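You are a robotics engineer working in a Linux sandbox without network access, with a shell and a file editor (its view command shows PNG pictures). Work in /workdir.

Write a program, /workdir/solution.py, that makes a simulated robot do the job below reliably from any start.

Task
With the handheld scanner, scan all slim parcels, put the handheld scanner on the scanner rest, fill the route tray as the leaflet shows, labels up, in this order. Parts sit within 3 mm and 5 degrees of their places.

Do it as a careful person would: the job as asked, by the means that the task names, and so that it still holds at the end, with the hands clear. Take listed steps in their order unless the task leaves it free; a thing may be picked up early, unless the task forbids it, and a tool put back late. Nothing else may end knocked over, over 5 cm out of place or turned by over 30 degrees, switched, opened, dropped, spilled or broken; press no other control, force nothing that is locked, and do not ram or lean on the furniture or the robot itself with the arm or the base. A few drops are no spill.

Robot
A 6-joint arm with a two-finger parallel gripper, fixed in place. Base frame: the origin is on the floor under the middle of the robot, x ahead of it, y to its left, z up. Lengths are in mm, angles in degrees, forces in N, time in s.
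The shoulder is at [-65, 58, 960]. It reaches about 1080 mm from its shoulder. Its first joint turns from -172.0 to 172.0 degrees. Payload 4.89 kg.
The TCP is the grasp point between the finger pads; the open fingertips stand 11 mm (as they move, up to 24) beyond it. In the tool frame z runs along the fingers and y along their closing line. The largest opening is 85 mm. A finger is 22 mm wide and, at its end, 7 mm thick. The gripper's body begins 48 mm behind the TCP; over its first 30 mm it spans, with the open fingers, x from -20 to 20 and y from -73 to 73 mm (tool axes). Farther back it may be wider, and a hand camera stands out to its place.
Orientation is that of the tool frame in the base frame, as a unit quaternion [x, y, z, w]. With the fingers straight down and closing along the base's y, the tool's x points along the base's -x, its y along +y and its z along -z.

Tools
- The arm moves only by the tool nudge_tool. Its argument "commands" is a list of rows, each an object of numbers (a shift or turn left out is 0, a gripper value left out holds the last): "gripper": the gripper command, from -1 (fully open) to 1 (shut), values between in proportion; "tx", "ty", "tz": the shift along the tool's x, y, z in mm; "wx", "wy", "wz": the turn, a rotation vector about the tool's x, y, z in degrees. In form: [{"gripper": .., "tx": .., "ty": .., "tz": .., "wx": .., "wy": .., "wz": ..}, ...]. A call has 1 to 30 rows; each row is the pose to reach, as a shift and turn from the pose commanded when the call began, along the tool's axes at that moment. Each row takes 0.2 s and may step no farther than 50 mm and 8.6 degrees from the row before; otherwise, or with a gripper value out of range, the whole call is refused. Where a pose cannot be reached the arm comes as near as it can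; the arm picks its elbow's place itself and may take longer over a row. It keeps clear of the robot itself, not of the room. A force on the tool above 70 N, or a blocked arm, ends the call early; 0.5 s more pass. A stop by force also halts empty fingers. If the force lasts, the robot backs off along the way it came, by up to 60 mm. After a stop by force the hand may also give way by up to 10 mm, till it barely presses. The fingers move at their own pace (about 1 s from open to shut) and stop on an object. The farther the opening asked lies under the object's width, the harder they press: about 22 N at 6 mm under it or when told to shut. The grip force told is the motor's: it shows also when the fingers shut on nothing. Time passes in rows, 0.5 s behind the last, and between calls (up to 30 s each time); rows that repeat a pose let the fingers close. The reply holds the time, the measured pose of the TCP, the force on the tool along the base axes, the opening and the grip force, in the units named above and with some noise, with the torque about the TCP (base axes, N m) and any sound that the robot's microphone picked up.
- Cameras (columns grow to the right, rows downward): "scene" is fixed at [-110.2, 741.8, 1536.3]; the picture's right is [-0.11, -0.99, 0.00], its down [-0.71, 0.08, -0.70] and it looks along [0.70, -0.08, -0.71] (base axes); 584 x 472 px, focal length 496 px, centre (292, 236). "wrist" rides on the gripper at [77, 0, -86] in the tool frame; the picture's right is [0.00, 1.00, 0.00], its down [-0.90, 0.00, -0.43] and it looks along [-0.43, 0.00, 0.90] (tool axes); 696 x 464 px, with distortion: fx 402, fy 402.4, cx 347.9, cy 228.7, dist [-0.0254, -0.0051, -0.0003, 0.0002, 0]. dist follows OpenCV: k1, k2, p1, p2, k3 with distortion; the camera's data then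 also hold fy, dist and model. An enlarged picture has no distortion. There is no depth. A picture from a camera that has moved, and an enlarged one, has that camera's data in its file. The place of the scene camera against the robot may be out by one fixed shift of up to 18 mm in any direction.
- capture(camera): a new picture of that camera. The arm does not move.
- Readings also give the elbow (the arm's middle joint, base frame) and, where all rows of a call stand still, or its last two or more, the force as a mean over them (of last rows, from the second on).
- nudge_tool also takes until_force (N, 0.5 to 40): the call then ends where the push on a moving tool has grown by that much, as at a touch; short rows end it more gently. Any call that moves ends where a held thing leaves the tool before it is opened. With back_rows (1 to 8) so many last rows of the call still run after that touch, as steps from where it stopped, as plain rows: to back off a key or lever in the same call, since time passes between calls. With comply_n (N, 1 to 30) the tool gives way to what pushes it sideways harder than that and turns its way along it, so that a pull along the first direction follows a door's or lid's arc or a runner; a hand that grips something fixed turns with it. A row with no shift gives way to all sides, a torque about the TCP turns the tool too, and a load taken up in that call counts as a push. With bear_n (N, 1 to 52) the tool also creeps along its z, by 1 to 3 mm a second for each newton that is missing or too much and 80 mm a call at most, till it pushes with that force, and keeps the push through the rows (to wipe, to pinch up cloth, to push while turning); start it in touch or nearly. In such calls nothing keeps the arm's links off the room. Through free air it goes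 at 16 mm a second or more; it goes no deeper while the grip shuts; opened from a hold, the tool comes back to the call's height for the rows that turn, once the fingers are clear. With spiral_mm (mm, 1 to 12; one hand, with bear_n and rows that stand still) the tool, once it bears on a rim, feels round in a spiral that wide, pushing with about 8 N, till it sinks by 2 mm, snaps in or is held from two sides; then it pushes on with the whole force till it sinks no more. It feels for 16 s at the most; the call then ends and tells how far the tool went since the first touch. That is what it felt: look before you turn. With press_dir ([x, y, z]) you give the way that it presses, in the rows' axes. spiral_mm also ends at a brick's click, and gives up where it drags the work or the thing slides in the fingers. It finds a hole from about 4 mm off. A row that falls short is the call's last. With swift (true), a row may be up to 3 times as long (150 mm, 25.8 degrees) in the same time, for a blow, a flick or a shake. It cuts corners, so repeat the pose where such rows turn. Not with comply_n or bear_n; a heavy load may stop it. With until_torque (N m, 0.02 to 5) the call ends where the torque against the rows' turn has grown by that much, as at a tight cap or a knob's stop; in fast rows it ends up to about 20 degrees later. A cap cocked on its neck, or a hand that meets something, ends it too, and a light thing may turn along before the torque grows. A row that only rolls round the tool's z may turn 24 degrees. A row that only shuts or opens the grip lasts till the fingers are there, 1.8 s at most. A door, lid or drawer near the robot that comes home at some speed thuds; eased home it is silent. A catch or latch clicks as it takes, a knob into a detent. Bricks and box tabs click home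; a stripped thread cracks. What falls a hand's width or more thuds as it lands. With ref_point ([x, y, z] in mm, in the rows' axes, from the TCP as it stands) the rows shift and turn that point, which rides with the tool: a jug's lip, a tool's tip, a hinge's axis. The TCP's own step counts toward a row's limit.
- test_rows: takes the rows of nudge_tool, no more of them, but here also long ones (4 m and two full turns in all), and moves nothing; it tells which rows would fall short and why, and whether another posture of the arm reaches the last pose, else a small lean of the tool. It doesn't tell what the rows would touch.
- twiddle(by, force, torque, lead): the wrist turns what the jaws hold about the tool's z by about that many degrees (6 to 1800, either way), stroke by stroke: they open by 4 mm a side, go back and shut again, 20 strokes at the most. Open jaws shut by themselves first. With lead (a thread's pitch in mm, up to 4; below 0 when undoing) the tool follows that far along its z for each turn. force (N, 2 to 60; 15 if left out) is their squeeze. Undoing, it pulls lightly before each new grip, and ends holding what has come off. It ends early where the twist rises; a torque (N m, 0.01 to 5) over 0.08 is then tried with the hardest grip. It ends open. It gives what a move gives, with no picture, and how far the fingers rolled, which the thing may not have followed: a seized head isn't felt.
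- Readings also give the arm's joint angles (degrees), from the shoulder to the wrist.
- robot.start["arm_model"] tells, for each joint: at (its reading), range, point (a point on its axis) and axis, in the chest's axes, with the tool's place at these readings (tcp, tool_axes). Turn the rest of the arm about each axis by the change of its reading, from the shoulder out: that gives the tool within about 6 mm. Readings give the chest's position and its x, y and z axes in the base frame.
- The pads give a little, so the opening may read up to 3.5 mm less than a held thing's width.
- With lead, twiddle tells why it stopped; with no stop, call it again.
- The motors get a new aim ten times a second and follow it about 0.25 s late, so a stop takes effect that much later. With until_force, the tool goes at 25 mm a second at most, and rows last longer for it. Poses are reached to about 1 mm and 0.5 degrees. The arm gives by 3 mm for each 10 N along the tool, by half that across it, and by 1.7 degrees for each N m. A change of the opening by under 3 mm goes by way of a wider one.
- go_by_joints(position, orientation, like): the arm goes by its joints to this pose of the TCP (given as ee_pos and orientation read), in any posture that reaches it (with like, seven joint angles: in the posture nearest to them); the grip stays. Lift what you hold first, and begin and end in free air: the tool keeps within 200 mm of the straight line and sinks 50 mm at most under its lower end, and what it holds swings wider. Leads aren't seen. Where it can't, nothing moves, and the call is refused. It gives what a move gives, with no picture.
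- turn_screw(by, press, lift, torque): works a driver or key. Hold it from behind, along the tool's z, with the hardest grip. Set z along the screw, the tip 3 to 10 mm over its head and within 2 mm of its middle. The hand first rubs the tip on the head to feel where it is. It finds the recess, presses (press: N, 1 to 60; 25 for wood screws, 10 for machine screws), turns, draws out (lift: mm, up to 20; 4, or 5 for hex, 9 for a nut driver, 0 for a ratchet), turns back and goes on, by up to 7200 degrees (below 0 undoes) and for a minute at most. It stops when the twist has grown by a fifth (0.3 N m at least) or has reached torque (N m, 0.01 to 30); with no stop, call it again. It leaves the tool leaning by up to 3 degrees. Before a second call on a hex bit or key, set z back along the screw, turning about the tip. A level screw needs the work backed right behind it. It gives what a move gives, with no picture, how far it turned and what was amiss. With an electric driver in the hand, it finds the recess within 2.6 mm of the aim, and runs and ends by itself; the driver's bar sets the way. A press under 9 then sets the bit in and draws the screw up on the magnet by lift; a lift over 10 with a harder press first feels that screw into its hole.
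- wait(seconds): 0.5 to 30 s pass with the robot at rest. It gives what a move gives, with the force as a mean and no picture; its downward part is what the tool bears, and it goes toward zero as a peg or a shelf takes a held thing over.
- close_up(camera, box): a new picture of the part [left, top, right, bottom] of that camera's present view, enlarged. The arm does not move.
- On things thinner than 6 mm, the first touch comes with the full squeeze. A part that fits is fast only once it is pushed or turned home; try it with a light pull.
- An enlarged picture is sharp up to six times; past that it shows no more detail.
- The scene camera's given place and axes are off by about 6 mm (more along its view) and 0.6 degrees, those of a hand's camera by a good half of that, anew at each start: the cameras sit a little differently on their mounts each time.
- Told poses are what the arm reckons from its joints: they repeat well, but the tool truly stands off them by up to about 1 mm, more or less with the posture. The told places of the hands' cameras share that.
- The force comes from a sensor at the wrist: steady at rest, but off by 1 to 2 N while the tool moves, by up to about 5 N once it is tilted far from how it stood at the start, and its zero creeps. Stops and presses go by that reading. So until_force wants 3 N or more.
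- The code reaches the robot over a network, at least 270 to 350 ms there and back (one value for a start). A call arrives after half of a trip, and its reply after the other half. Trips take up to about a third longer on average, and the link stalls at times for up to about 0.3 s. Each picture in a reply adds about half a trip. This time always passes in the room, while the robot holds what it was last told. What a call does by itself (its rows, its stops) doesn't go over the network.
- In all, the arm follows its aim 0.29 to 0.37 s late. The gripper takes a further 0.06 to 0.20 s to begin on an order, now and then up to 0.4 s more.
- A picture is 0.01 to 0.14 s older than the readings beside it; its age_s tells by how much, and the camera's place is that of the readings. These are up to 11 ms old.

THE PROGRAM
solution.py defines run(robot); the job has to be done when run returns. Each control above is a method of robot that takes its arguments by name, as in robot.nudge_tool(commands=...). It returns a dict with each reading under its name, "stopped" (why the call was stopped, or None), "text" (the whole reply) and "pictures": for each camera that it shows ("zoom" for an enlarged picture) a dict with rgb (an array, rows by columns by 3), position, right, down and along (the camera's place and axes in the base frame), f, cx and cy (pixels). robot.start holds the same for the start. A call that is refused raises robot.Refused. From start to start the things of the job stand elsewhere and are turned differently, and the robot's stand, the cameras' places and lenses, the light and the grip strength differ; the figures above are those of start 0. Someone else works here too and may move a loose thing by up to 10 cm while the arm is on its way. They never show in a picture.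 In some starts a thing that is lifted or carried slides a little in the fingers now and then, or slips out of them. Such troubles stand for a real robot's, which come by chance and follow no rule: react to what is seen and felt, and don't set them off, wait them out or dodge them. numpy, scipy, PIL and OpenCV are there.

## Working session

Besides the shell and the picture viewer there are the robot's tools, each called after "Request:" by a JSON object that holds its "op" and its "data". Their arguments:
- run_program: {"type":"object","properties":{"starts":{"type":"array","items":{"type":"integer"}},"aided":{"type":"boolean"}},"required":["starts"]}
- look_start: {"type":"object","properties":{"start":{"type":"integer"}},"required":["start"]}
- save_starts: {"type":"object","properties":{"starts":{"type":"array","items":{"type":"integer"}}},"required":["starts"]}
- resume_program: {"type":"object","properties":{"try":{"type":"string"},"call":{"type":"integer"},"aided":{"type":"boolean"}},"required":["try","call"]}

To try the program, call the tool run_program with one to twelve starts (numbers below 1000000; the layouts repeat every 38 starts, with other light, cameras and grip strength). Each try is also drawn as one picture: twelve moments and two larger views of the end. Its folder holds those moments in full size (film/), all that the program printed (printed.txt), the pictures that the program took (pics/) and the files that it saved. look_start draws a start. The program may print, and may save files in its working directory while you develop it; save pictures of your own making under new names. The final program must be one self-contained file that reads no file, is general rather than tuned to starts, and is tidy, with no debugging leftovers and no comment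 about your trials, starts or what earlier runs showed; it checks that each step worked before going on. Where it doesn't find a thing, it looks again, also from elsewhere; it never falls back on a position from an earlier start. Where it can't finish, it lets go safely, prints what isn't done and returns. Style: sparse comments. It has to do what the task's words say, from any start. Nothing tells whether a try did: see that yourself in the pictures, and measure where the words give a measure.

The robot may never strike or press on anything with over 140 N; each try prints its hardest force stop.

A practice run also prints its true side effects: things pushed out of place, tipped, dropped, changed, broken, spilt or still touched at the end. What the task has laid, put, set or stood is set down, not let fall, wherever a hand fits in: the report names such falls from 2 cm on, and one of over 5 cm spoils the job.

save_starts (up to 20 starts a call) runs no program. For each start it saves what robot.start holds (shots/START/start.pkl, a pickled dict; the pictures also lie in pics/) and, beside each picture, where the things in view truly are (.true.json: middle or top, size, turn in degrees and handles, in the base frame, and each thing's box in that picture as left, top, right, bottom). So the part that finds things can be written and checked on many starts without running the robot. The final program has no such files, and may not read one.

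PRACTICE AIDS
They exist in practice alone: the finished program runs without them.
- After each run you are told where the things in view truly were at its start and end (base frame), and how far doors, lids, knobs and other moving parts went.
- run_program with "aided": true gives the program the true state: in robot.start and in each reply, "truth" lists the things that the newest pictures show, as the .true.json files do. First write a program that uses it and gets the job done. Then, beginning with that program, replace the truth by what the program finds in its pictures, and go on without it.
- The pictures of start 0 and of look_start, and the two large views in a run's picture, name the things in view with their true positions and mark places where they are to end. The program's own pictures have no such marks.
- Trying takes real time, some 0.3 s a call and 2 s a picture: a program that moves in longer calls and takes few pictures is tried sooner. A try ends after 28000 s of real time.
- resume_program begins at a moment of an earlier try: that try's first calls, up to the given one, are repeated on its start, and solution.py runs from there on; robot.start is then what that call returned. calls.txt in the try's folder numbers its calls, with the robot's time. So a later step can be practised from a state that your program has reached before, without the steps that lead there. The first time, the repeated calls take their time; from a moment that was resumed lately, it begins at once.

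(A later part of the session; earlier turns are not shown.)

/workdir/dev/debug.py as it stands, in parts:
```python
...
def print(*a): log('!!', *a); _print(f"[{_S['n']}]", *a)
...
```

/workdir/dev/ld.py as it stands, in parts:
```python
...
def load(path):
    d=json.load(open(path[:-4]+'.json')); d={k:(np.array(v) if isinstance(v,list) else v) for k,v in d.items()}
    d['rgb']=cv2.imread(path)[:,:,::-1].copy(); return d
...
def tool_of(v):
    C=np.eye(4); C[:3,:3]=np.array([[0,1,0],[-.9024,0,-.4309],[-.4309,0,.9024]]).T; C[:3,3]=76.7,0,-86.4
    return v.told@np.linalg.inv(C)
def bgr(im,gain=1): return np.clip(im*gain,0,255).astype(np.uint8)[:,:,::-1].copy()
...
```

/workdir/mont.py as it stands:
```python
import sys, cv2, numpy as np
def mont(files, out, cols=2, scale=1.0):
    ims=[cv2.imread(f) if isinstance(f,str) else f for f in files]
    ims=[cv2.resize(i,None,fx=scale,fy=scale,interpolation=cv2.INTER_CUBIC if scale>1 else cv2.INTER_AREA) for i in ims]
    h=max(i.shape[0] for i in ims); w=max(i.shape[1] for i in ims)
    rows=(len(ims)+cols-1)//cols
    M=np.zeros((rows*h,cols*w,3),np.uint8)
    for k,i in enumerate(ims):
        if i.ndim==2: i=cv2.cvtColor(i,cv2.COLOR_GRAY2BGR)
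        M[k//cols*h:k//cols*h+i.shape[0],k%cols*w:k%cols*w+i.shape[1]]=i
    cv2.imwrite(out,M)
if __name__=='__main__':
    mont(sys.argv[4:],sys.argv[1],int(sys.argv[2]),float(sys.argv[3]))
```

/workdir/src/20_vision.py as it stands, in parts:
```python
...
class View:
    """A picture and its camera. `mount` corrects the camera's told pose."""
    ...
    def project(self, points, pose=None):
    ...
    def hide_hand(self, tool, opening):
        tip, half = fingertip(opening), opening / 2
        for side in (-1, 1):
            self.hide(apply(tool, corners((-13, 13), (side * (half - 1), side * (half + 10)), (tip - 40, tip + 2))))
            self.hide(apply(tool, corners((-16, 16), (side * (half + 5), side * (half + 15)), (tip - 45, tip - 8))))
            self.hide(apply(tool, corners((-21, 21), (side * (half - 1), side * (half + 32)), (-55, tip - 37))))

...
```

Request:
{"op": "run_program", "data": {"starts": [38,39,40,41,42,43,46,47,48,51,53,54], "aided": true}}

```text
start 38: the program ran to its end; ended at 262 s after 122 calls; force stops 0; side effects: none; picture: runs/033_start38/film.png
truly, at the start (base frame, mm): handheld scanner middle [883.0, 237.0, 820.0], turned -42.0 degrees; scanner rest top [883.0, 237.0, 810.0], turned -42.0 degrees; slim parcel middle [386.0, 708.0, 783.0], turned -46.0 degrees; slim parcel middle [415.0, 936.0, 780.0], turned -51.0 degrees; slim parcel middle [450.0, 765.0, 785.0], turned 129.0 degrees; slim parcel middle [285.0, 822.0, 781.0], turned -52.0 degrees; slim parcel middle [515.0, 821.0, 782.0], turned -47.0 degrees; slim parcel middle [350.0, 879.0, 784.0], turned 134.0 degrees; white divider middle [729.0, 291.0, 774.0], turned -42.0 degrees; white divider middle [756.0, 320.0, 774.0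], turned -42.0 degrees; white divider middle [783.0, 350.0, 774.0], turned -42.0 degrees; white divider middle [810.0, 380.0, 774.0], turned -42.0 degrees; orange route card middle [836.0, 410.0, 796.0], turned -42.0 degrees; grey inbound tray middle [400.0, 822.0, 756.0], turned -49.0 degrees
truly, at the end (base frame, mm): handheld scanner middle [883.0, 237.0, 820.0], turned -42.0 degrees; scanner rest top [883.0, 237.0, 810.0], turned -42.0 degrees; slim parcel middle [386.0, 708.0, 783.0], turned -46.0 degrees; slim parcel middle [415.0, 936.0, 780.0], turned -51.0 degrees; slim parcel middle [450.0, 765.0, 785.0], turned 129.0 degrees; slim parcel middle [285.0, 822.0, 781.0], turned -52.0 degrees; slim parcel middle [515.0, 821.0, 782.0], turned -47.0 degrees; slim parcel middle [350.0, 879.0, 784.0], turned 134.0 degrees; white divider middle [595.0, 602.0, 777.0], turned -44.0 degrees; white divider middle [648.0, 471.0, 789.0], turned -40.0 degrees; white divider middle [718.0, 460.0, 800.0], turned -46.0 degrees; white divider middle [644.0, 501.0, 771.0], turned -49.0 degrees; orange route card middle [709.0, 554.0, 757.0], turned -34.0 degrees; blue route tray middle [630.0, 583.0, 768.0], turned -49.0 degrees; long parcel middle [915.0, 585.0, 787.0], turned -7.0 degrees; wooden parts stand middle [827.0, 310.0, 780.0], turned -42.0 degrees
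truly, parts that move: front scan key slides from 0 (shut) to 1 (open) mm: -0 at the start, -0 to -0 on the way, -0 at the end; left scan key slides from 0 (shut) to 1 (open) mm: -0 at the start, -0 to -0 on the way, -0 at the end

start 39: the program ran to its end; ended at 269 s after 120 calls; force stops 0; side effects: none; picture: runs/033_start39/film.png
truly, at the start (base frame, mm): handheld scanner middle [805.0, 125.0, 820.0], turned -50.0 degrees; scanner rest top [805.0, 125.0, 810.0], turned -50.0 degrees; slim parcel middle [350.0, 602.0, 783.0], turned -46.0 degrees; slim parcel middle [379.0, 830.0, 780.0], turned -51.0 degrees; slim parcel middle [415.0, 659.0, 785.0], turned 129.0 degrees; slim parcel middle [250.0, 716.0, 781.0], turned -52.0 degrees; slim parcel middle [479.0, 715.0, 782.0], turned -47.0 degrees; slim parcel middle [314.0, 773.0, 784.0], turned 134.0 degrees; white divider middle [660.0, 200.0, 774.0], turned -50.0 degrees; white divider middle [691.0, 225.0, 774.0], turned -50.0 degrees; white divider middle [721.0, 251.0, 774.0], turned -50.0 degrees; white divider middle [752.0, 277.0, 774.0], turned -50.0 degrees; orange route card middle [782.0, 302.0, 796.0], turned -50.0 degrees; blue route tray middle [594.0, 477.0, 768.0], turned -49.0 degrees; grey inbound tray middle [365.0, 716.0, 756.0], turned -49.0 degrees
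truly, at the end (base frame, mm): handheld scanner middle [804.0, 124.0, 820.0], turned -50.0 degrees; scanner rest top [804.0, 125.0, 810.0], turned -50.0 degrees; slim parcel middle [350.0, 602.0, 783.0], turned -46.0 degrees; slim parcel middle [379.0, 830.0, 780.0], turned -51.0 degrees; slim parcel middle [415.0, 659.0, 785.0], turned 129.0 degrees; slim parcel middle [250.0, 716.0, 781.0], turned -52.0 degrees; slim parcel middle [479.0, 715.0, 782.0], turned -47.0 degrees; slim parcel middle [314.0, 773.0, 784.0], turned 134.0 degrees; white divider middle [647.0, 246.0, 788.0], turned -50.0 degrees; white divider middle [690.0, 225.0, 774.0], turned -50.0 degrees; white divider middle [667.0, 444.0, 771.0], turned -49.0 degrees; white divider middle [626.0, 388.0, 775.0], turned -47.0 degrees; orange route card middle [617.0, 444.0, 791.0], turned 45.0 degrees; blue route tray middle [594.0, 477.0, 768.0], turned -49.0 degrees; long parcel middle [879.0, 480.0, 787.0], turned -7.0 degrees; route leaflet middle [648.0, 831.0, 883.0], turned -47.0 degrees
truly, parts that move: front scan key slides from 0 (shut) to 1 (open) mm: -0 at the start, -0 to -0 on the way, -0 at the end; right scan key slides from 0 (shut) to 1 (open) mm: -0 at the start, -0 to -0 on the way, -0 at the end; left scan key slides from 0 (shut) to 1 (open) mm: -0 at the start, -0 to -0 on the way, -0 at the end
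[46] divider 2: the fingers did not get round it
[58] divider 2: the fingers did not get round it

start 40: the program ran to its end; ended at 286 s after 131 calls; force stops 0; side effects: none; picture: runs/033_start40/film.png
truly, at the start (base frame, mm): handheld scanner middle [889.0, 64.0, 820.0], turned -47.0 degrees; scanner rest top [889.0, 65.0, 810.0], turned -47.0 degrees; slim parcel middle [386.0, 567.0, 783.0], turned -46.0 degrees; slim parcel middle [414.0, 794.0, 780.0], turned -51.0 degrees; slim parcel middle [450.0, 623.0, 785.0], turned 129.0 degrees; slim parcel middle [285.0, 681.0, 781.0], turned -52.0 degrees; slim parcel middle [515.0, 680.0, 782.0], turned -47.0 degrees; slim parcel middle [350.0, 737.0, 784.0], turned 134.0 degrees; white divider middle [740.0, 130.0, 774.0], turned -47.0 degrees; white divider middle [769.0, 158.0, 774.0], turned -47.0 degrees; white divider middle [798.0, 185.0, 774.0], turned -47.0 degrees; white divider middle [827.0, 213.0, 774.0], turned -47.0 degrees; orange route card middle [856.0, 240.0, 796.0], turned -47.0 degrees; front scan key middle [846.0, 24.0, 829.0], slid to -0.0 (shut 0.0, open 1.0)
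truly, at the end (base frame, mm): handheld scanner middle [889.0, 65.0, 820.0], turned -47.0 degrees; scanner rest top [889.0, 65.0, 810.0], turned -47.0 degrees; slim parcel middle [386.0, 567.0, 783.0], turned -46.0 degrees; slim parcel middle [414.0, 794.0, 780.0], turned -51.0 degrees; slim parcel middle [450.0, 623.0, 785.0], turned 129.0 degrees; slim parcel middle [285.0, 681.0, 781.0], turned -52.0 degrees; slim parcel middle [515.0, 680.0, 782.0], turned -47.0 degrees; slim parcel middle [350.0, 737.0, 784.0], turned 134.0 degrees; white divider middle [607.0, 518.0, 771.0], turned -49.0 degrees; white divider middle [546.0, 444.0, 774.0], turned -52.0 degrees; white divider middle [781.0, 227.0, 774.0], turned -49.0 degrees; white divider middle [645.0, 361.0, 771.0], turned -49.0 degrees; orange route card middle [703.0, 414.0, 757.0], turned -49.0 degrees; blue route tray middle [630.0, 442.0, 768.0], turned -49.0 degrees; long parcel middle [915.0, 444.0, 787.0], turned -7.0 degrees; route leaflet middle [698.0, 778.0, 883.0], turned -51.0 degrees
truly, parts that move: front scan key slides from 0 (shut) to 1 (open) mm: -0 at the start, -0 to -0 on the way, -0 at the end; left scan key slides from 0 (shut) to 1 (open) mm: -0 at the start, -0 to -0 on the way, -0 at the end

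start 41: the program crashed; ended at 394 s after 177 calls; force stops 0; side effects: route divider is still touched; picture: runs/033_start41/film.png
truly, at the start (base frame, mm): handheld scanner middle [862.0, 167.0, 820.0], turned -47.0 degrees; scanner rest top [862.0, 168.0, 810.0], turned -47.0 degrees; slim parcel middle [386.0, 637.0, 783.0], turned -46.0 degrees; slim parcel middle [414.0, 865.0, 780.0], turned -51.0 degrees; slim parcel middle [450.0, 694.0, 785.0], turned 129.0 degrees; slim parcel middle [285.0, 751.0, 781.0], turned -52.0 degrees; slim parcel middle [515.0, 751.0, 782.0], turned -47.0 degrees; slim parcel middle [350.0, 808.0, 784.0], turned 134.0 degrees; white divider middle [714.0, 235.0, 774.0], turned -47.0 degrees; white divider middle [744.0, 263.0, 774.0], turned -47.0 degrees; white divider middle [773.0, 290.0, 774.0], turned -47.0 degrees; white divider middle [803.0, 317.0, 774.0], turned -47.0 degrees; orange route card middle [832.0, 344.0, 796.0], turned -47.0 degrees; grey inbound tray middle [400.0, 751.0, 756.0], turned -49.0 degrees
truly, at the end (base frame, mm): handheld scanner middle [862.0, 167.0, 820.0], turned -47.0 degrees; slim parcel middle [386.0, 637.0, 783.0], turned -46.0 degrees; slim parcel middle [414.0, 865.0, 780.0], turned -51.0 degrees; slim parcel middle [450.0, 694.0, 785.0], turned 129.0 degrees; slim parcel middle [285.0, 751.0, 781.0], turned -52.0 degrees; slim parcel middle [515.0, 751.0, 782.0], turned -47.0 degrees; slim parcel middle [350.0, 808.0, 784.0], turned 134.0 degrees; white divider middle [607.0, 588.0, 771.0], turned -49.0 degrees; white divider middle [626.0, 434.0, 788.0], turned -48.0 degrees; white divider middle [678.0, 425.0, 776.0], turned -73.0 degrees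; white divider middle [644.0, 429.0, 833.0], turned -49.0 degrees; orange route card middle [832.0, 344.0, 796.0], turned -47.0 degrees; blue route tray middle [630.0, 512.0, 768.0], turned -49.0 degrees; long parcel middle [915.0, 515.0, 787.0], turned -7.0 degrees; wooden parts stand middle [814.0, 246.0, 780.0], turned -47.0 degrees; grey inbound tray middle [400.0, 751.0, 756.0], turned -49.0 degrees
truly, parts that move: front scan key slides from 0 (shut) to 1 (open) mm: -0 at the start, -0 to -0 on the way, -0 at the end; left scan key slides from 0 (shut) to 1 (open) mm: -0 at the start, -0 to -0 on the way, -0 at the end
[123] divider 4: it met something on the way down
[177] divider 4: it met something on the way down
Traceback (most recent call last):
  File "solution.py", line 1225, in run
    step()
    ~~~~^^
  File "solution.py", line 1203, in insert_card
    self.put(self.card, grips_for(self.card, (38, 22), (0,), (20, 35)), pocket)
    ~~~~~~~~^^^^^^^^^^^^^^^^^^^^^^^^^^^^^^^^^^^^^^^^^^^^^^^^^^^^^^^^^^^^^^^^^^^
  File "solution.py", line 1332, in put
    try: _put(self, thing, grips, place)
         ~~~~^^^^^^^^^^^^^^^^^^^^^^^^^^^
  File "solution.py", line 1131, in put
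    self.persist(thing, attempt, f"the {thing.name} could not be put in its place")
    ~~~~~~~~~~~~^^^^^^^^^^^^^^^^^^^^^^^^^^^^^^^^^^^^^^^^^^^^^^^^^^^^^^^^^^^^^^^^^^^
  File "solution.py", line 1114, in persist
    if attempt():
       ~~~~~~~^^
  File "solution.py", line 1128, in attempt
    self.deliver(place)
    ~~~~~~~~~~~~^^^^^^^
  File "solution.py", line 1075, in deliver
    self.carry_over(way)
    ~~~~~~~~~~~~~~~^^^^^
  File "solution.py", line 1325, in carry_over
    if isinstance(self.load, Card) or _rng.random() < DROP_SHARE: drop(self, place, _rng)
                                                                  ~~~~^^^^^^^^^^^^^^^^^^^
  File "solution.py", line 1318, in drop
    try: self.travel(goal)
         ~~~~~~~~~~~^^^^^^
  File "solution.py", line 836, in travel
    return arm.move(goal)
           ~~~~~~~~^^^^^^
  File "solution.py", line 761, in move
    if not self.follow(goals, step):
           ~~~~~~~~~~~^^^^^^^^^^^^^
  File "solution.py", line 1313, in cut
    rows[n]['gripper'] = 0.6
    ~~~~^^^
IndexError: list index out of range

start 42: the program ran to its end; ended at 274 s after 126 calls; force stops 0; side effects: none; picture: runs/033_start42/film.png
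truly, at the start (base frame, mm): handheld scanner middle [860.0, 146.0, 820.0], turned -47.0 degrees; scanner rest top [860.0, 146.0, 810.0], turned -47.0 degrees; slim parcel middle [386.0, 637.0, 783.0], turned -46.0 degrees; slim parcel middle [415.0, 865.0, 780.0], turned -51.0 degrees; slim parcel middle [450.0, 694.0, 785.0], turned 129.0 degrees; slim parcel middle [285.0, 751.0, 781.0], turned -52.0 degrees; slim parcel middle [515.0, 751.0, 782.0], turned -47.0 degrees; slim parcel middle [350.0, 808.0, 784.0], turned 134.0 degrees; white divider middle [711.0, 212.0, 774.0], turned -47.0 degrees; white divider middle [740.0, 240.0, 774.0], turned -47.0 degrees; white divider middle [770.0, 267.0, 774.0], turned -47.0 degrees; white divider middle [799.0, 294.0, 774.0], turned -47.0 degrees; orange route card middle [828.0, 322.0, 796.0], turned -47.0 degrees; front scan key middle [817.0, 105.0, 829.0], slid to -0.0 (shut 0.0, open 1.0); left scan key middle [843.0, 181.0, 820.0], slid to -0.0 (shut 0.0, open 1.0)
truly, at the end (base frame, mm): handheld scanner middle [860.0, 146.0, 820.0], turned -47.0 degrees; scanner rest top [860.0, 146.0, 810.0], turned -47.0 degrees; slim parcel middle [386.0, 637.0, 783.0], turned -46.0 degrees; slim parcel middle [415.0, 865.0, 780.0], turned -51.0 degrees; slim parcel middle [450.0, 694.0, 785.0], turned 129.0 degrees; slim parcel middle [285.0, 751.0, 781.0], turned -52.0 degrees; slim parcel middle [515.0, 751.0, 782.0], turned -47.0 degrees; slim parcel middle [350.0, 808.0, 784.0], turned 134.0 degrees; white divider middle [607.0, 588.0, 771.0], turned -48.0 degrees; white divider middle [693.0, 325.0, 792.0], turned -48.0 degrees; white divider middle [677.0, 438.0, 787.0], turned -47.0 degrees; white divider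 middle [644.0, 429.0, 771.0], turned -49.0 degrees; orange route card middle [561.0, 555.0, 757.0], turned 54.0 degrees; blue route tray middle [630.0, 512.0, 768.0], turned -49.0 degrees; long parcel middle [915.0, 515.0, 787.0], turned -7.0 degrees; route leaflet middle [687.0, 880.0, 883.0], turned -46.0 degrees
truly, parts that move: front scan key slides from 0 (shut) to 1 (open) mm: -0 at the start, -0 to -0 on the way, -0 at the end; left scan key slides from 0 (shut) to 1 (open) mm: -0 at the start, -0 to -0 on the way, -0 at the end

start 43: the program ran to its end; ended at 266 s after 119 calls; force stops 0; side effects: none; picture: runs/033_start43/film.png
truly, at the start (base frame, mm): handheld scanner middle [920.0, -45.0, 820.0], turned -52.0 degrees; scanner rest top [920.0, -45.0, 810.0], turned -52.0 degrees; slim parcel middle [421.0, 460.0, 783.0], turned -46.0 degrees; slim parcel middle [450.0, 688.0, 780.0], turned -51.0 degrees; slim parcel middle [486.0, 517.0, 785.0], turned 129.0 degrees; slim parcel middle [321.0, 575.0, 781.0], turned -52.0 degrees; slim parcel middle [550.0, 574.0, 782.0], turned -47.0 degrees; slim parcel middle [385.0, 631.0, 784.0], turned 134.0 degrees; white divider middle [778.0, 34.0, 774.0], turned -52.0 degrees; white divider middle [809.0, 58.0, 774.0], turned -52.0 degrees; white divider middle [841.0, 83.0, 774.0], turned -52.0 degrees; white divider middle [872.0, 108.0, 774.0], turned -52.0 degrees; orange route card middle [903.0, 133.0, 796.0], turned -52.0 degrees
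truly, at the end (base frame, mm): handheld scanner middle [921.0, -45.0, 820.0], turned -52.0 degrees; scanner rest top [921.0, -45.0, 810.0], turned -52.0 degrees; slim parcel middle [421.0, 460.0, 783.0], turned -46.0 degrees; slim parcel middle [486.0, 517.0, 785.0], turned 129.0 degrees; slim parcel middle [550.0, 574.0, 782.0], turned -47.0 degrees; white divider middle [618.0, 350.0, 790.0], turned -48.0 degrees; white divider middle [588.0, 355.0, 786.0], turned -48.0 degrees; white divider middle [708.0, 273.0, 786.0], turned -49.0 degrees; white divider middle [753.0, 187.0, 792.0], turned -49.0 degrees; orange route card middle [828.0, 144.0, 797.0], turned -52.0 degrees; blue route tray middle [665.0, 335.0, 768.0], turned -49.0 degrees; long parcel middle [950.0, 338.0, 787.0], turned -7.0 degrees; big parcel middle [1111.0, 200.0, 988.0], turned -21.0 degrees; wooden parts stand middle [878.0, 36.0, 780.0], turned -52.0 degrees; square parcel middle [1077.0, 193.0, 839.0], turned -15.0 degrees; front scan key middle [874.0, -82.0, 829.0], slid to -0.0 (shut 0.0, open 1.0)
truly, parts that move: front scan key slides from 0 (shut) to 1 (open) mm: -0 at the start, -0 to -0 on the way, -0 at the end; right scan key slides from 0 (shut) to 1 (open) mm: -0 at the start, -0 to -0 on the way, -0 at the end; left scan key slides from 0 (shut) to 1 (open) mm: -0 at the start, -0 to -0 on the way, -0 at the end

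start 46: the program ran to its end; ended at 287 s after 128 calls; force stops 0; side effects: none; picture: runs/033_start46/film.png
truly, at the start (base frame, mm): handheld scanner middle [853.0, 126.0, 820.0], turned -54.0 degrees; scanner rest top [853.0, 127.0, 810.0], turned -54.0 degrees; slim parcel middle [350.0, 672.0, 783.0], turned -46.0 degrees; slim parcel middle [379.0, 900.0, 780.0], turned -51.0 degrees; slim parcel middle [415.0, 729.0, 785.0], turned 129.0 degrees; slim parcel middle [250.0, 787.0, 781.0], turned -52.0 degrees; slim parcel middle [480.0, 786.0, 782.0], turned -47.0 degrees; slim parcel middle [315.0, 843.0, 784.0], turned 134.0 degrees; white divider middle [713.0, 210.0, 774.0], turned -54.0 degrees; white divider middle [745.0, 234.0, 774.0], turned -54.0 degrees; white divider middle [778.0, 258.0, 774.0], turned -54.0 degrees; white divider middle [810.0, 281.0, 774.0], turned -54.0 degrees; orange route card middle [842.0, 305.0, 796.0], turned -54.0 degrees; blue route tray middle [594.0, 547.0, 768.0], turned -49.0 degrees; grey inbound tray middle [365.0, 786.0, 756.0], turned -49.0 degrees
truly, at the end (base frame, mm): handheld scanner middle [853.0, 126.0, 820.0], turned -54.0 degrees; scanner rest top [853.0, 127.0, 810.0], turned -54.0 degrees; slim parcel middle [350.0, 672.0, 783.0], turned -46.0 degrees; slim parcel middle [379.0, 900.0, 780.0], turned -51.0 degrees; slim parcel middle [415.0, 729.0, 785.0], turned 129.0 degrees; slim parcel middle [250.0, 787.0, 781.0], turned -52.0 degrees; slim parcel middle [480.0, 786.0, 782.0], turned -47.0 degrees; slim parcel middle [315.0, 843.0, 784.0], turned 134.0 degrees; white divider middle [571.0, 623.0, 771.0], turned -49.0 degrees; white divider middle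 [598.0, 454.0, 771.0], turned -51.0 degrees; white divider middle [667.0, 515.0, 771.0], turned -49.0 degrees; white divider middle [712.0, 367.0, 788.0], turned -52.0 degrees; orange route card middle [716.0, 397.0, 785.0], turned 42.0 degrees; long parcel middle [880.0, 550.0, 787.0], turned -7.0 degrees; blue route tray middle [594.0, 547.0, 768.0], turned -49.0 degrees; big parcel middle [1022.0, 403.0, 988.0], turned -21.0 degrees
truly, parts that move: front scan key slides from 0 (shut) to 1 (open) mm: -0 at the start, -0 to -0 on the way, -0 at the end; left scan key slides from 0 (shut) to 1 (open) mm: -0 at the start, -0 to -0 on the way, -0 at the end

start 47: the program ran to its end; ended at 254 s after 115 calls; force stops 0; side effects: none; picture: runs/033_start47/film.png
truly, at the start (base frame, mm): handheld scanner middle [798.0, 184.0, 820.0], turned -51.0 degrees; scanner rest top [798.0, 185.0, 810.0], turned -51.0 degrees; slim parcel middle [350.0, 672.0, 783.0], turned -46.0 degrees; slim parcel middle [379.0, 900.0, 780.0], turned -51.0 degrees; slim parcel middle [415.0, 729.0, 785.0], turned 129.0 degrees; slim parcel middle [250.0, 787.0, 781.0], turned -52.0 degrees; slim parcel middle [480.0, 786.0, 782.0], turned -47.0 degrees; slim parcel middle [315.0, 843.0, 784.0], turned 134.0 degrees; white divider middle [654.0, 262.0, 774.0], turned -51.0 degrees; white divider middle [686.0, 287.0, 774.0], turned -51.0 degrees; white divider middle [717.0, 312.0, 774.0], turned -51.0 degrees; white divider middle [748.0, 337.0, 774.0], turned -51.0 degrees; orange route card middle [779.0, 362.0, 796.0], turned -51.0 degrees; front scan key middle [752.0, 147.0, 829.0], slid to -0.0 (shut 0.0, open 1.0); right scan key middle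 [830.0, 163.0, 820.0], slid to -0.0 (shut 0.0, open 1.0)
truly, at the end (base frame, mm): handheld scanner middle [798.0, 184.0, 820.0], turned -51.0 degrees; scanner rest top [798.0, 185.0, 810.0], turned -51.0 degrees; slim parcel middle [350.0, 672.0, 783.0], turned -46.0 degrees; slim parcel middle [379.0, 900.0, 780.0], turned -51.0 degrees; slim parcel middle [415.0, 729.0, 785.0], turned 129.0 degrees; slim parcel middle [250.0, 787.0, 781.0], turned -52.0 degrees; slim parcel middle [480.0, 786.0, 782.0], turned -47.0 degrees; slim parcel middle [315.0, 843.0, 784.0], turned 134.0 degrees; white divider middle [598.0, 506.0, 778.0], turned -52.0 degrees; white divider middle [522.0, 561.0, 787.0], turned -45.0 degrees; white divider middle [685.0, 382.0, 781.0], turned -53.0 degrees; white divider middle [673.0, 403.0, 803.0], turned -48.0 degrees; orange route card middle [625.0, 509.0, 791.0], turned 40.0 degrees; blue route tray middle [594.0, 547.0, 768.0], turned -49.0 degrees; long parcel middle [880.0, 550.0, 787.0], turned -7.0 degrees; wooden parts stand middle [754.0, 265.0, 780.0], turned -51.0 degrees
truly, parts that move: front scan key slides from 0 (shut) to 1 (open) mm: -0 at the start, -0 to -0 on the way, -0 at the end; right scan key slides from 0 (shut) to 1 (open) mm: -0 at the start, -0 to -0 on the way, -0 at the end; left scan key slides from 0 (shut) to 1 (open) mm: -0 at the start, -0 to -0 on the way, -0 at the end

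start 48: the program ran to its end; ended at 304 s after 143 calls; force stops 0; side effects: none; picture: runs/033_start48/film.png
truly, at the start (base frame, mm): handheld scanner middle [895.0, 185.0, 820.0], turned -48.0 degrees; scanner rest top [895.0, 186.0, 810.0], turned -48.0 degrees; slim parcel middle [421.0, 672.0, 783.0], turned -46.0 degrees; slim parcel middle [450.0, 900.0, 780.0], turned -51.0 degrees; slim parcel middle [486.0, 729.0, 785.0], turned 129.0 degrees; slim parcel middle [321.0, 787.0, 781.0], turned -52.0 degrees; slim parcel middle [550.0, 786.0, 782.0], turned -47.0 degrees; slim parcel middle [385.0, 843.0, 784.0], turned 134.0 degrees; white divider middle [747.0, 254.0, 774.0], turned -48.0 degrees; white divider middle [777.0, 281.0, 774.0], turned -48.0 degrees; white divider middle [807.0, 308.0, 774.0], turned -48.0 degrees; white divider middle [836.0, 335.0, 774.0], turned -48.0 degrees; orange route card middle [866.0, 362.0, 796.0], turned -48.0 degrees
truly, at the end (base frame, mm): handheld scanner middle [895.0, 186.0, 820.0], turned -48.0 degrees; scanner rest top [895.0, 186.0, 810.0], turned -48.0 degrees; slim parcel middle [421.0, 672.0, 783.0], turned -46.0 degrees; slim parcel middle [450.0, 900.0, 780.0], turned -51.0 degrees; slim parcel middle [486.0, 729.0, 785.0], turned 129.0 degrees; slim parcel middle [321.0, 787.0, 781.0], turned -52.0 degrees; slim parcel middle [550.0, 786.0, 782.0], turned -47.0 degrees; slim parcel middle [385.0, 843.0, 784.0], turned 134.0 degrees; white divider middle [675.0, 416.0, 790.0], turned -48.0 degrees; white divider middle [585.0, 573.0, 771.0], turned -49.0 degrees; white divider middle [727.0, 444.0, 793.0], turned -48.0 degrees; white divider middle [679.0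, 466.0, 771.0], turned -49.0 degrees; orange route card middle [805.0, 352.0, 799.0], turned -46.0 degrees; left scan key middle [879.0, 222.0, 820.0], slid to -0.0 (shut 0.0, open 1.0); blue route tray middle [665.0, 547.0, 768.0], turned -49.0 degrees; long parcel middle [950.0, 550.0, 787.0], turned -7.0 degrees
truly, parts that move: front scan key slides from 0 (shut) to 1 (open) mm: -0 at the start, -0 to -0 on the way, -0 at the end; left scan key slides from 0 (shut) to 1 (open) mm: -0 at the start, -0 to -0 on the way, -0 at the end
[118] route card: the arm stopped short (stopped in row 6: the held thing left the tool; the commanded pose is now the measured one)

start 51: the program ran to its end; ended at 293 s after 137 calls; force stops 0; side effects: none; picture: runs/033_start51/film.png
truly, at the start (base frame, mm): handheld scanner middle [817.0, 129.0, 820.0], turned -49.0 degrees; scanner rest top [817.0, 129.0, 810.0], turned -49.0 degrees; slim parcel middle [350.0, 602.0, 783.0], turned -46.0 degrees; slim parcel middle [379.0, 829.0, 780.0], turned -51.0 degrees; slim parcel middle [415.0, 658.0, 785.0], turned 129.0 degrees; slim parcel middle [250.0, 716.0, 781.0], turned -52.0 degrees; slim parcel middle [480.0, 715.0, 782.0], turned -47.0 degrees; slim parcel middle [315.0, 773.0, 784.0], turned 134.0 degrees; white divider middle [670.0, 200.0, 774.0], turned -49.0 degrees; white divider middle [700.0, 226.0, 774.0], turned -49.0 degrees; white divider middle [730.0, 253.0, 774.0], turned -49.0 degrees; white divider middle [760.0, 279.0, 774.0], turned -49.0 degrees; orange route card middle [790.0, 306.0, 796.0], turned -49.0 degrees; grey inbound tray middle [365.0, 716.0, 756.0], turned -49.0 degrees
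truly, at the end (base frame, mm): handheld scanner middle [816.0, 128.0, 820.0], turned -48.0 degrees; scanner rest top [816.0, 128.0, 810.0], turned -48.0 degrees; slim parcel middle [350.0, 602.0, 783.0], turned -46.0 degrees; slim parcel middle [415.0, 658.0, 785.0], turned 129.0 degrees; slim parcel middle [250.0, 716.0, 781.0], turned -52.0 degrees; slim parcel middle [480.0, 715.0, 782.0], turned -47.0 degrees; slim parcel middle [315.0, 773.0, 784.0], turned 134.0 degrees; white divider middle [612.0, 347.0, 791.0], turned -37.0 degrees; white divider middle [515.0, 502.0, 771.0], turned -49.0 degrees; white divider middle [638.0, 419.0, 786.0], turned -49.0 degrees; white divider middle [609.0, 394.0, 771.0], turned -48.0 degrees; orange route card middle [580.0, 540.0, 757.0], turned 28.0 degrees; blue route tray middle [594.0, 477.0, 768.0], turned -49.0 degrees; long parcel middle [880.0, 479.0, 787.0], turned -7.0 degrees; route leaflet middle [655.0, 813.0, 883.0], turned -48.0 degrees; wooden parts stand middle [769.0, 207.0, 780.0], turned -48.0 degrees
truly, parts that move: front scan key slides from 0 (shut) to 1 (open) mm: -0 at the start, -0 to -0 on the way, -0 at the end; left scan key slides from 0 (shut) to 1 (open) mm: -0 at the start, -0 to -0 on the way, -0 at the end
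[70] divider 3: the arm stopped short (stopped in row 7: the held thing left the tool; the commanded pose is now the measured one)

start 53: the program ran to its end; ended at 261 s after 118 calls; force stops 0; side effects: none; picture: runs/033_start53/film.png
truly, at the start (base frame, mm): handheld scanner middle [921.0, 121.0, 820.0], turned -54.0 degrees; scanner rest top [921.0, 122.0, 810.0], turned -54.0 degrees; slim parcel middle [456.0, 637.0, 783.0], turned -46.0 degrees; slim parcel middle [485.0, 865.0, 780.0], turned -51.0 degrees; slim parcel middle [521.0, 694.0, 785.0], turned 129.0 degrees; slim parcel middle [356.0, 751.0, 781.0], turned -52.0 degrees; slim parcel middle [586.0, 751.0, 782.0], turned -47.0 degrees; slim parcel middle [421.0, 808.0, 784.0], turned 134.0 degrees; white divider middle [782.0, 206.0, 774.0], turned -54.0 degrees; white divider middle [814.0, 229.0, 774.0], turned -54.0 degrees; white divider middle [846.0, 253.0, 774.0], turned -54.0 degrees; white divider middle [879.0, 276.0, 774.0], turned -54.0 degrees; orange route card middle [911.0, 300.0, 796.0], turned -54.0 degrees
truly, at the end (base frame, mm): handheld scanner middle [920.0, 121.0, 820.0], turned -54.0 degrees; scanner rest top [920.0, 121.0, 810.0], turned -54.0 degrees; slim parcel middle [456.0, 637.0, 783.0], turned -46.0 degrees; slim parcel middle [485.0, 865.0, 780.0], turned -51.0 degrees; slim parcel middle [521.0, 694.0, 785.0], turned 129.0 degrees; slim parcel middle [356.0, 751.0, 781.0], turned -52.0 degrees; slim parcel middle [586.0, 751.0, 782.0], turned -47.0 degrees; slim parcel middle [421.0, 808.0, 784.0], turned 134.0 degrees; white divider middle [760.0, 259.0, 774.0], turned -54.0 degrees; white divider middle [691.0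, 407.0, 758.0], turned -48.0 degrees; white divider middle [784.0, 333.0, 782.0], turned -44.0 degrees; white divider middle [715.0, 430.0, 771.0], turned -49.0 degrees; orange route card middle [756.0, 440.0, 757.0], turned 41.0 degrees; blue route tray middle [700.0, 512.0, 768.0], turned -49.0 degrees; long parcel middle [986.0, 515.0, 787.0], turned -7.0 degrees; route leaflet middle [794.0, 870.0, 883.0], turned -45.0 degrees
truly, parts that move: front scan key slides from 0 (shut) to 1 (open) mm: -0 at the start, -0 to -0 on the way, -0 at the end; left scan key slides from 0 (shut) to 1 (open) mm: -0 at the start, -0 to -0 on the way, -0 at the end

start 54: the program ran to its end; ended at 497 s after 234 calls; force stops 0; side effects: none; picture: runs/033_start54/film.png
truly, at the start (base frame, mm): handheld scanner middle [792.0, 72.0, 820.0], turned -49.0 degrees; scanner rest top [792.0, 72.0, 810.0], turned -49.0 degrees; slim parcel middle [315.0, 566.0, 783.0], turned -46.0 degrees; slim parcel middle [344.0, 794.0, 780.0], turned -51.0 degrees; slim parcel middle [380.0, 623.0, 785.0], turned 129.0 degrees; slim parcel middle [233.0, 682.0, 781.0], turned 138.0 degrees; slim parcel middle [444.0, 680.0, 782.0], turned -47.0 degrees; slim parcel middle [279.0, 737.0, 784.0], turned 134.0 degrees; white divider middle [645.0, 143.0, 774.0], turned -49.0 degrees; white divider middle [675.0, 170.0, 774.0], turned -49.0 degrees; white divider middle [705.0, 196.0, 774.0], turned -49.0 degrees; white divider middle [735.0, 223.0, 774.0], turned -49.0 degrees; orange route card middle [765.0, 249.0, 796.0], turned -49.0 degrees; blue route tray middle [559.0, 441.0, 768.0], turned -49.0 degrees; grey inbound tray middle [330.0, 680.0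, 756.0], turned -49.0 degrees
truly, at the end (base frame, mm): handheld scanner middle [792.0, 72.0, 820.0], turned -49.0 degrees; scanner rest top [792.0, 72.0, 810.0], turned -49.0 degrees; slim parcel middle [315.0, 566.0, 783.0], turned -46.0 degrees; slim parcel middle [344.0, 794.0, 780.0], turned -51.0 degrees; slim parcel middle [380.0, 623.0, 785.0], turned 129.0 degrees; slim parcel middle [233.0, 682.0, 781.0], turned 138.0 degrees; slim parcel middle [444.0, 680.0, 782.0], turned -47.0 degrees; slim parcel middle [279.0, 737.0, 784.0], turned 134.0 degrees; white divider middle [498.0, 482.0, 786.0], turned -48.0 degrees; white divider middle [542.0, 381.0, 791.0], turned -47.0 degrees; white divider middle [631.0, 409.0, 771.0], turned -49.0 degrees; white divider middle [737.0, 221.0, 774.0], turned -49.0 degrees; orange route card middle [725.0, 339.0, 757.0], turned -144.0 degrees; blue route tray middle [559.0, 441.0, 768.0], turned -49.0 degrees; long parcel middle [844.0, 444.0, 787.0], turned -7.0 degrees; wooden parts stand middle [745.0, 151.0, 780.0], turned -49.0 degrees
truly, parts that move: front scan key slides from 0 (shut) to 1 (open) mm: -0 at the start, -0 to -0 on the way, -0 at the end; right scan key slides from 0 (shut) to 1 (open) mm: -0 at the start, -0 to -0 on the way, -0 at the end; left scan key slides from 0 (shut) to 1 (open) mm: -0 at the start, -0 to -0 on the way, -0 at the end
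[118] divider 4: it met something on the way down
[172] divider 4: it met something on the way down
[199] route card: it met something on the way down
```

```bash
cd /workdir; cat > dev/drops.py <<'E'
exec(open('/workdir/dev/ld.py').read())
def drops():
    out=[]
    for f in sorted(glob.glob('/workdir/runs/033_*/drops.pkl')):
        for r in pickle.load(open(f,'rb')):
            r['run']=f.split('/')[-2][-2:]; out.append(r)
    return out
def dview(r,k):
    v=View(r['views'][k][0],r['mount']); v.hide_hand(tool_of(v),85); return v
E
cat > tmp/a.py <<'E'
exec(open('/workdir/dev/drops.py').read())
R=drops(); print(len(R))
print(R[0]['views'][0][1])
ims=[]
for i,r in enumerate(R):
    v=dview(r,0); u=v.project(np.r_[r['guess'][:2,3],775.])
    im=bgr(v.rgb,1.15); x0=int(np.clip(u[0]-150,0,396)); y0=int(np.clip(u[1]-110,0,244))
    im=im[y0:y0+220,x0:x0+300].copy(); cv2.putText(im,f"{i} {r['run']} {r['name'][-4:]}",(2,14),0,.5,(0,255,255),1); ims.append(im)
while len(ims)%6: ims.append(ims[0]*0)
cv2.imwrite('tmp/m.png',np.vstack([np.hstack(ims[i:i+6]) for i in range(0,len(ims),6)]))
E
python3 tmp/a.py | cut -c1-700
```

```text
41
[{'name': 'handheld scanner', 'centre': [883.0, 237.0, 820.0], 'size': [80.0, 160.0, 21.0], 'yaw': -42.0, 'tilt': 0, 'foot_top_z': [809.0, 831.0]}, {'name': 'scanner rest', 'top': [883.0, 237.0, 810.0], 'size': [76.0, 156.0], 'yaw': -42.0}, {'name': 'slim parcel', 'centre': [386.0, 708.0, 783.0], 'size': [124.0, 54.0, 58.0], 'yaw': -46.0, 'tilt': 0, 'foot_top_z': [754.0, 812.0]}, {'name': 'slim parcel', 'centre': [415.0, 936.0, 780.0], 'size': [120.0, 52.0, 52.0], 'yaw': -51.0, 'tilt': 0, 'foot_top_z': [754.0, 806.0]}, {'name': 'slim parcel', 'centre': [450.0, 765.0, 785.0], 'size': [122.0, 53.0, 62.0], 'yaw': 129.0, 'tilt': 0, 'foot_top_z': [754.0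, 816.0]}, {'name': 'slim parcel', 'centre':
```

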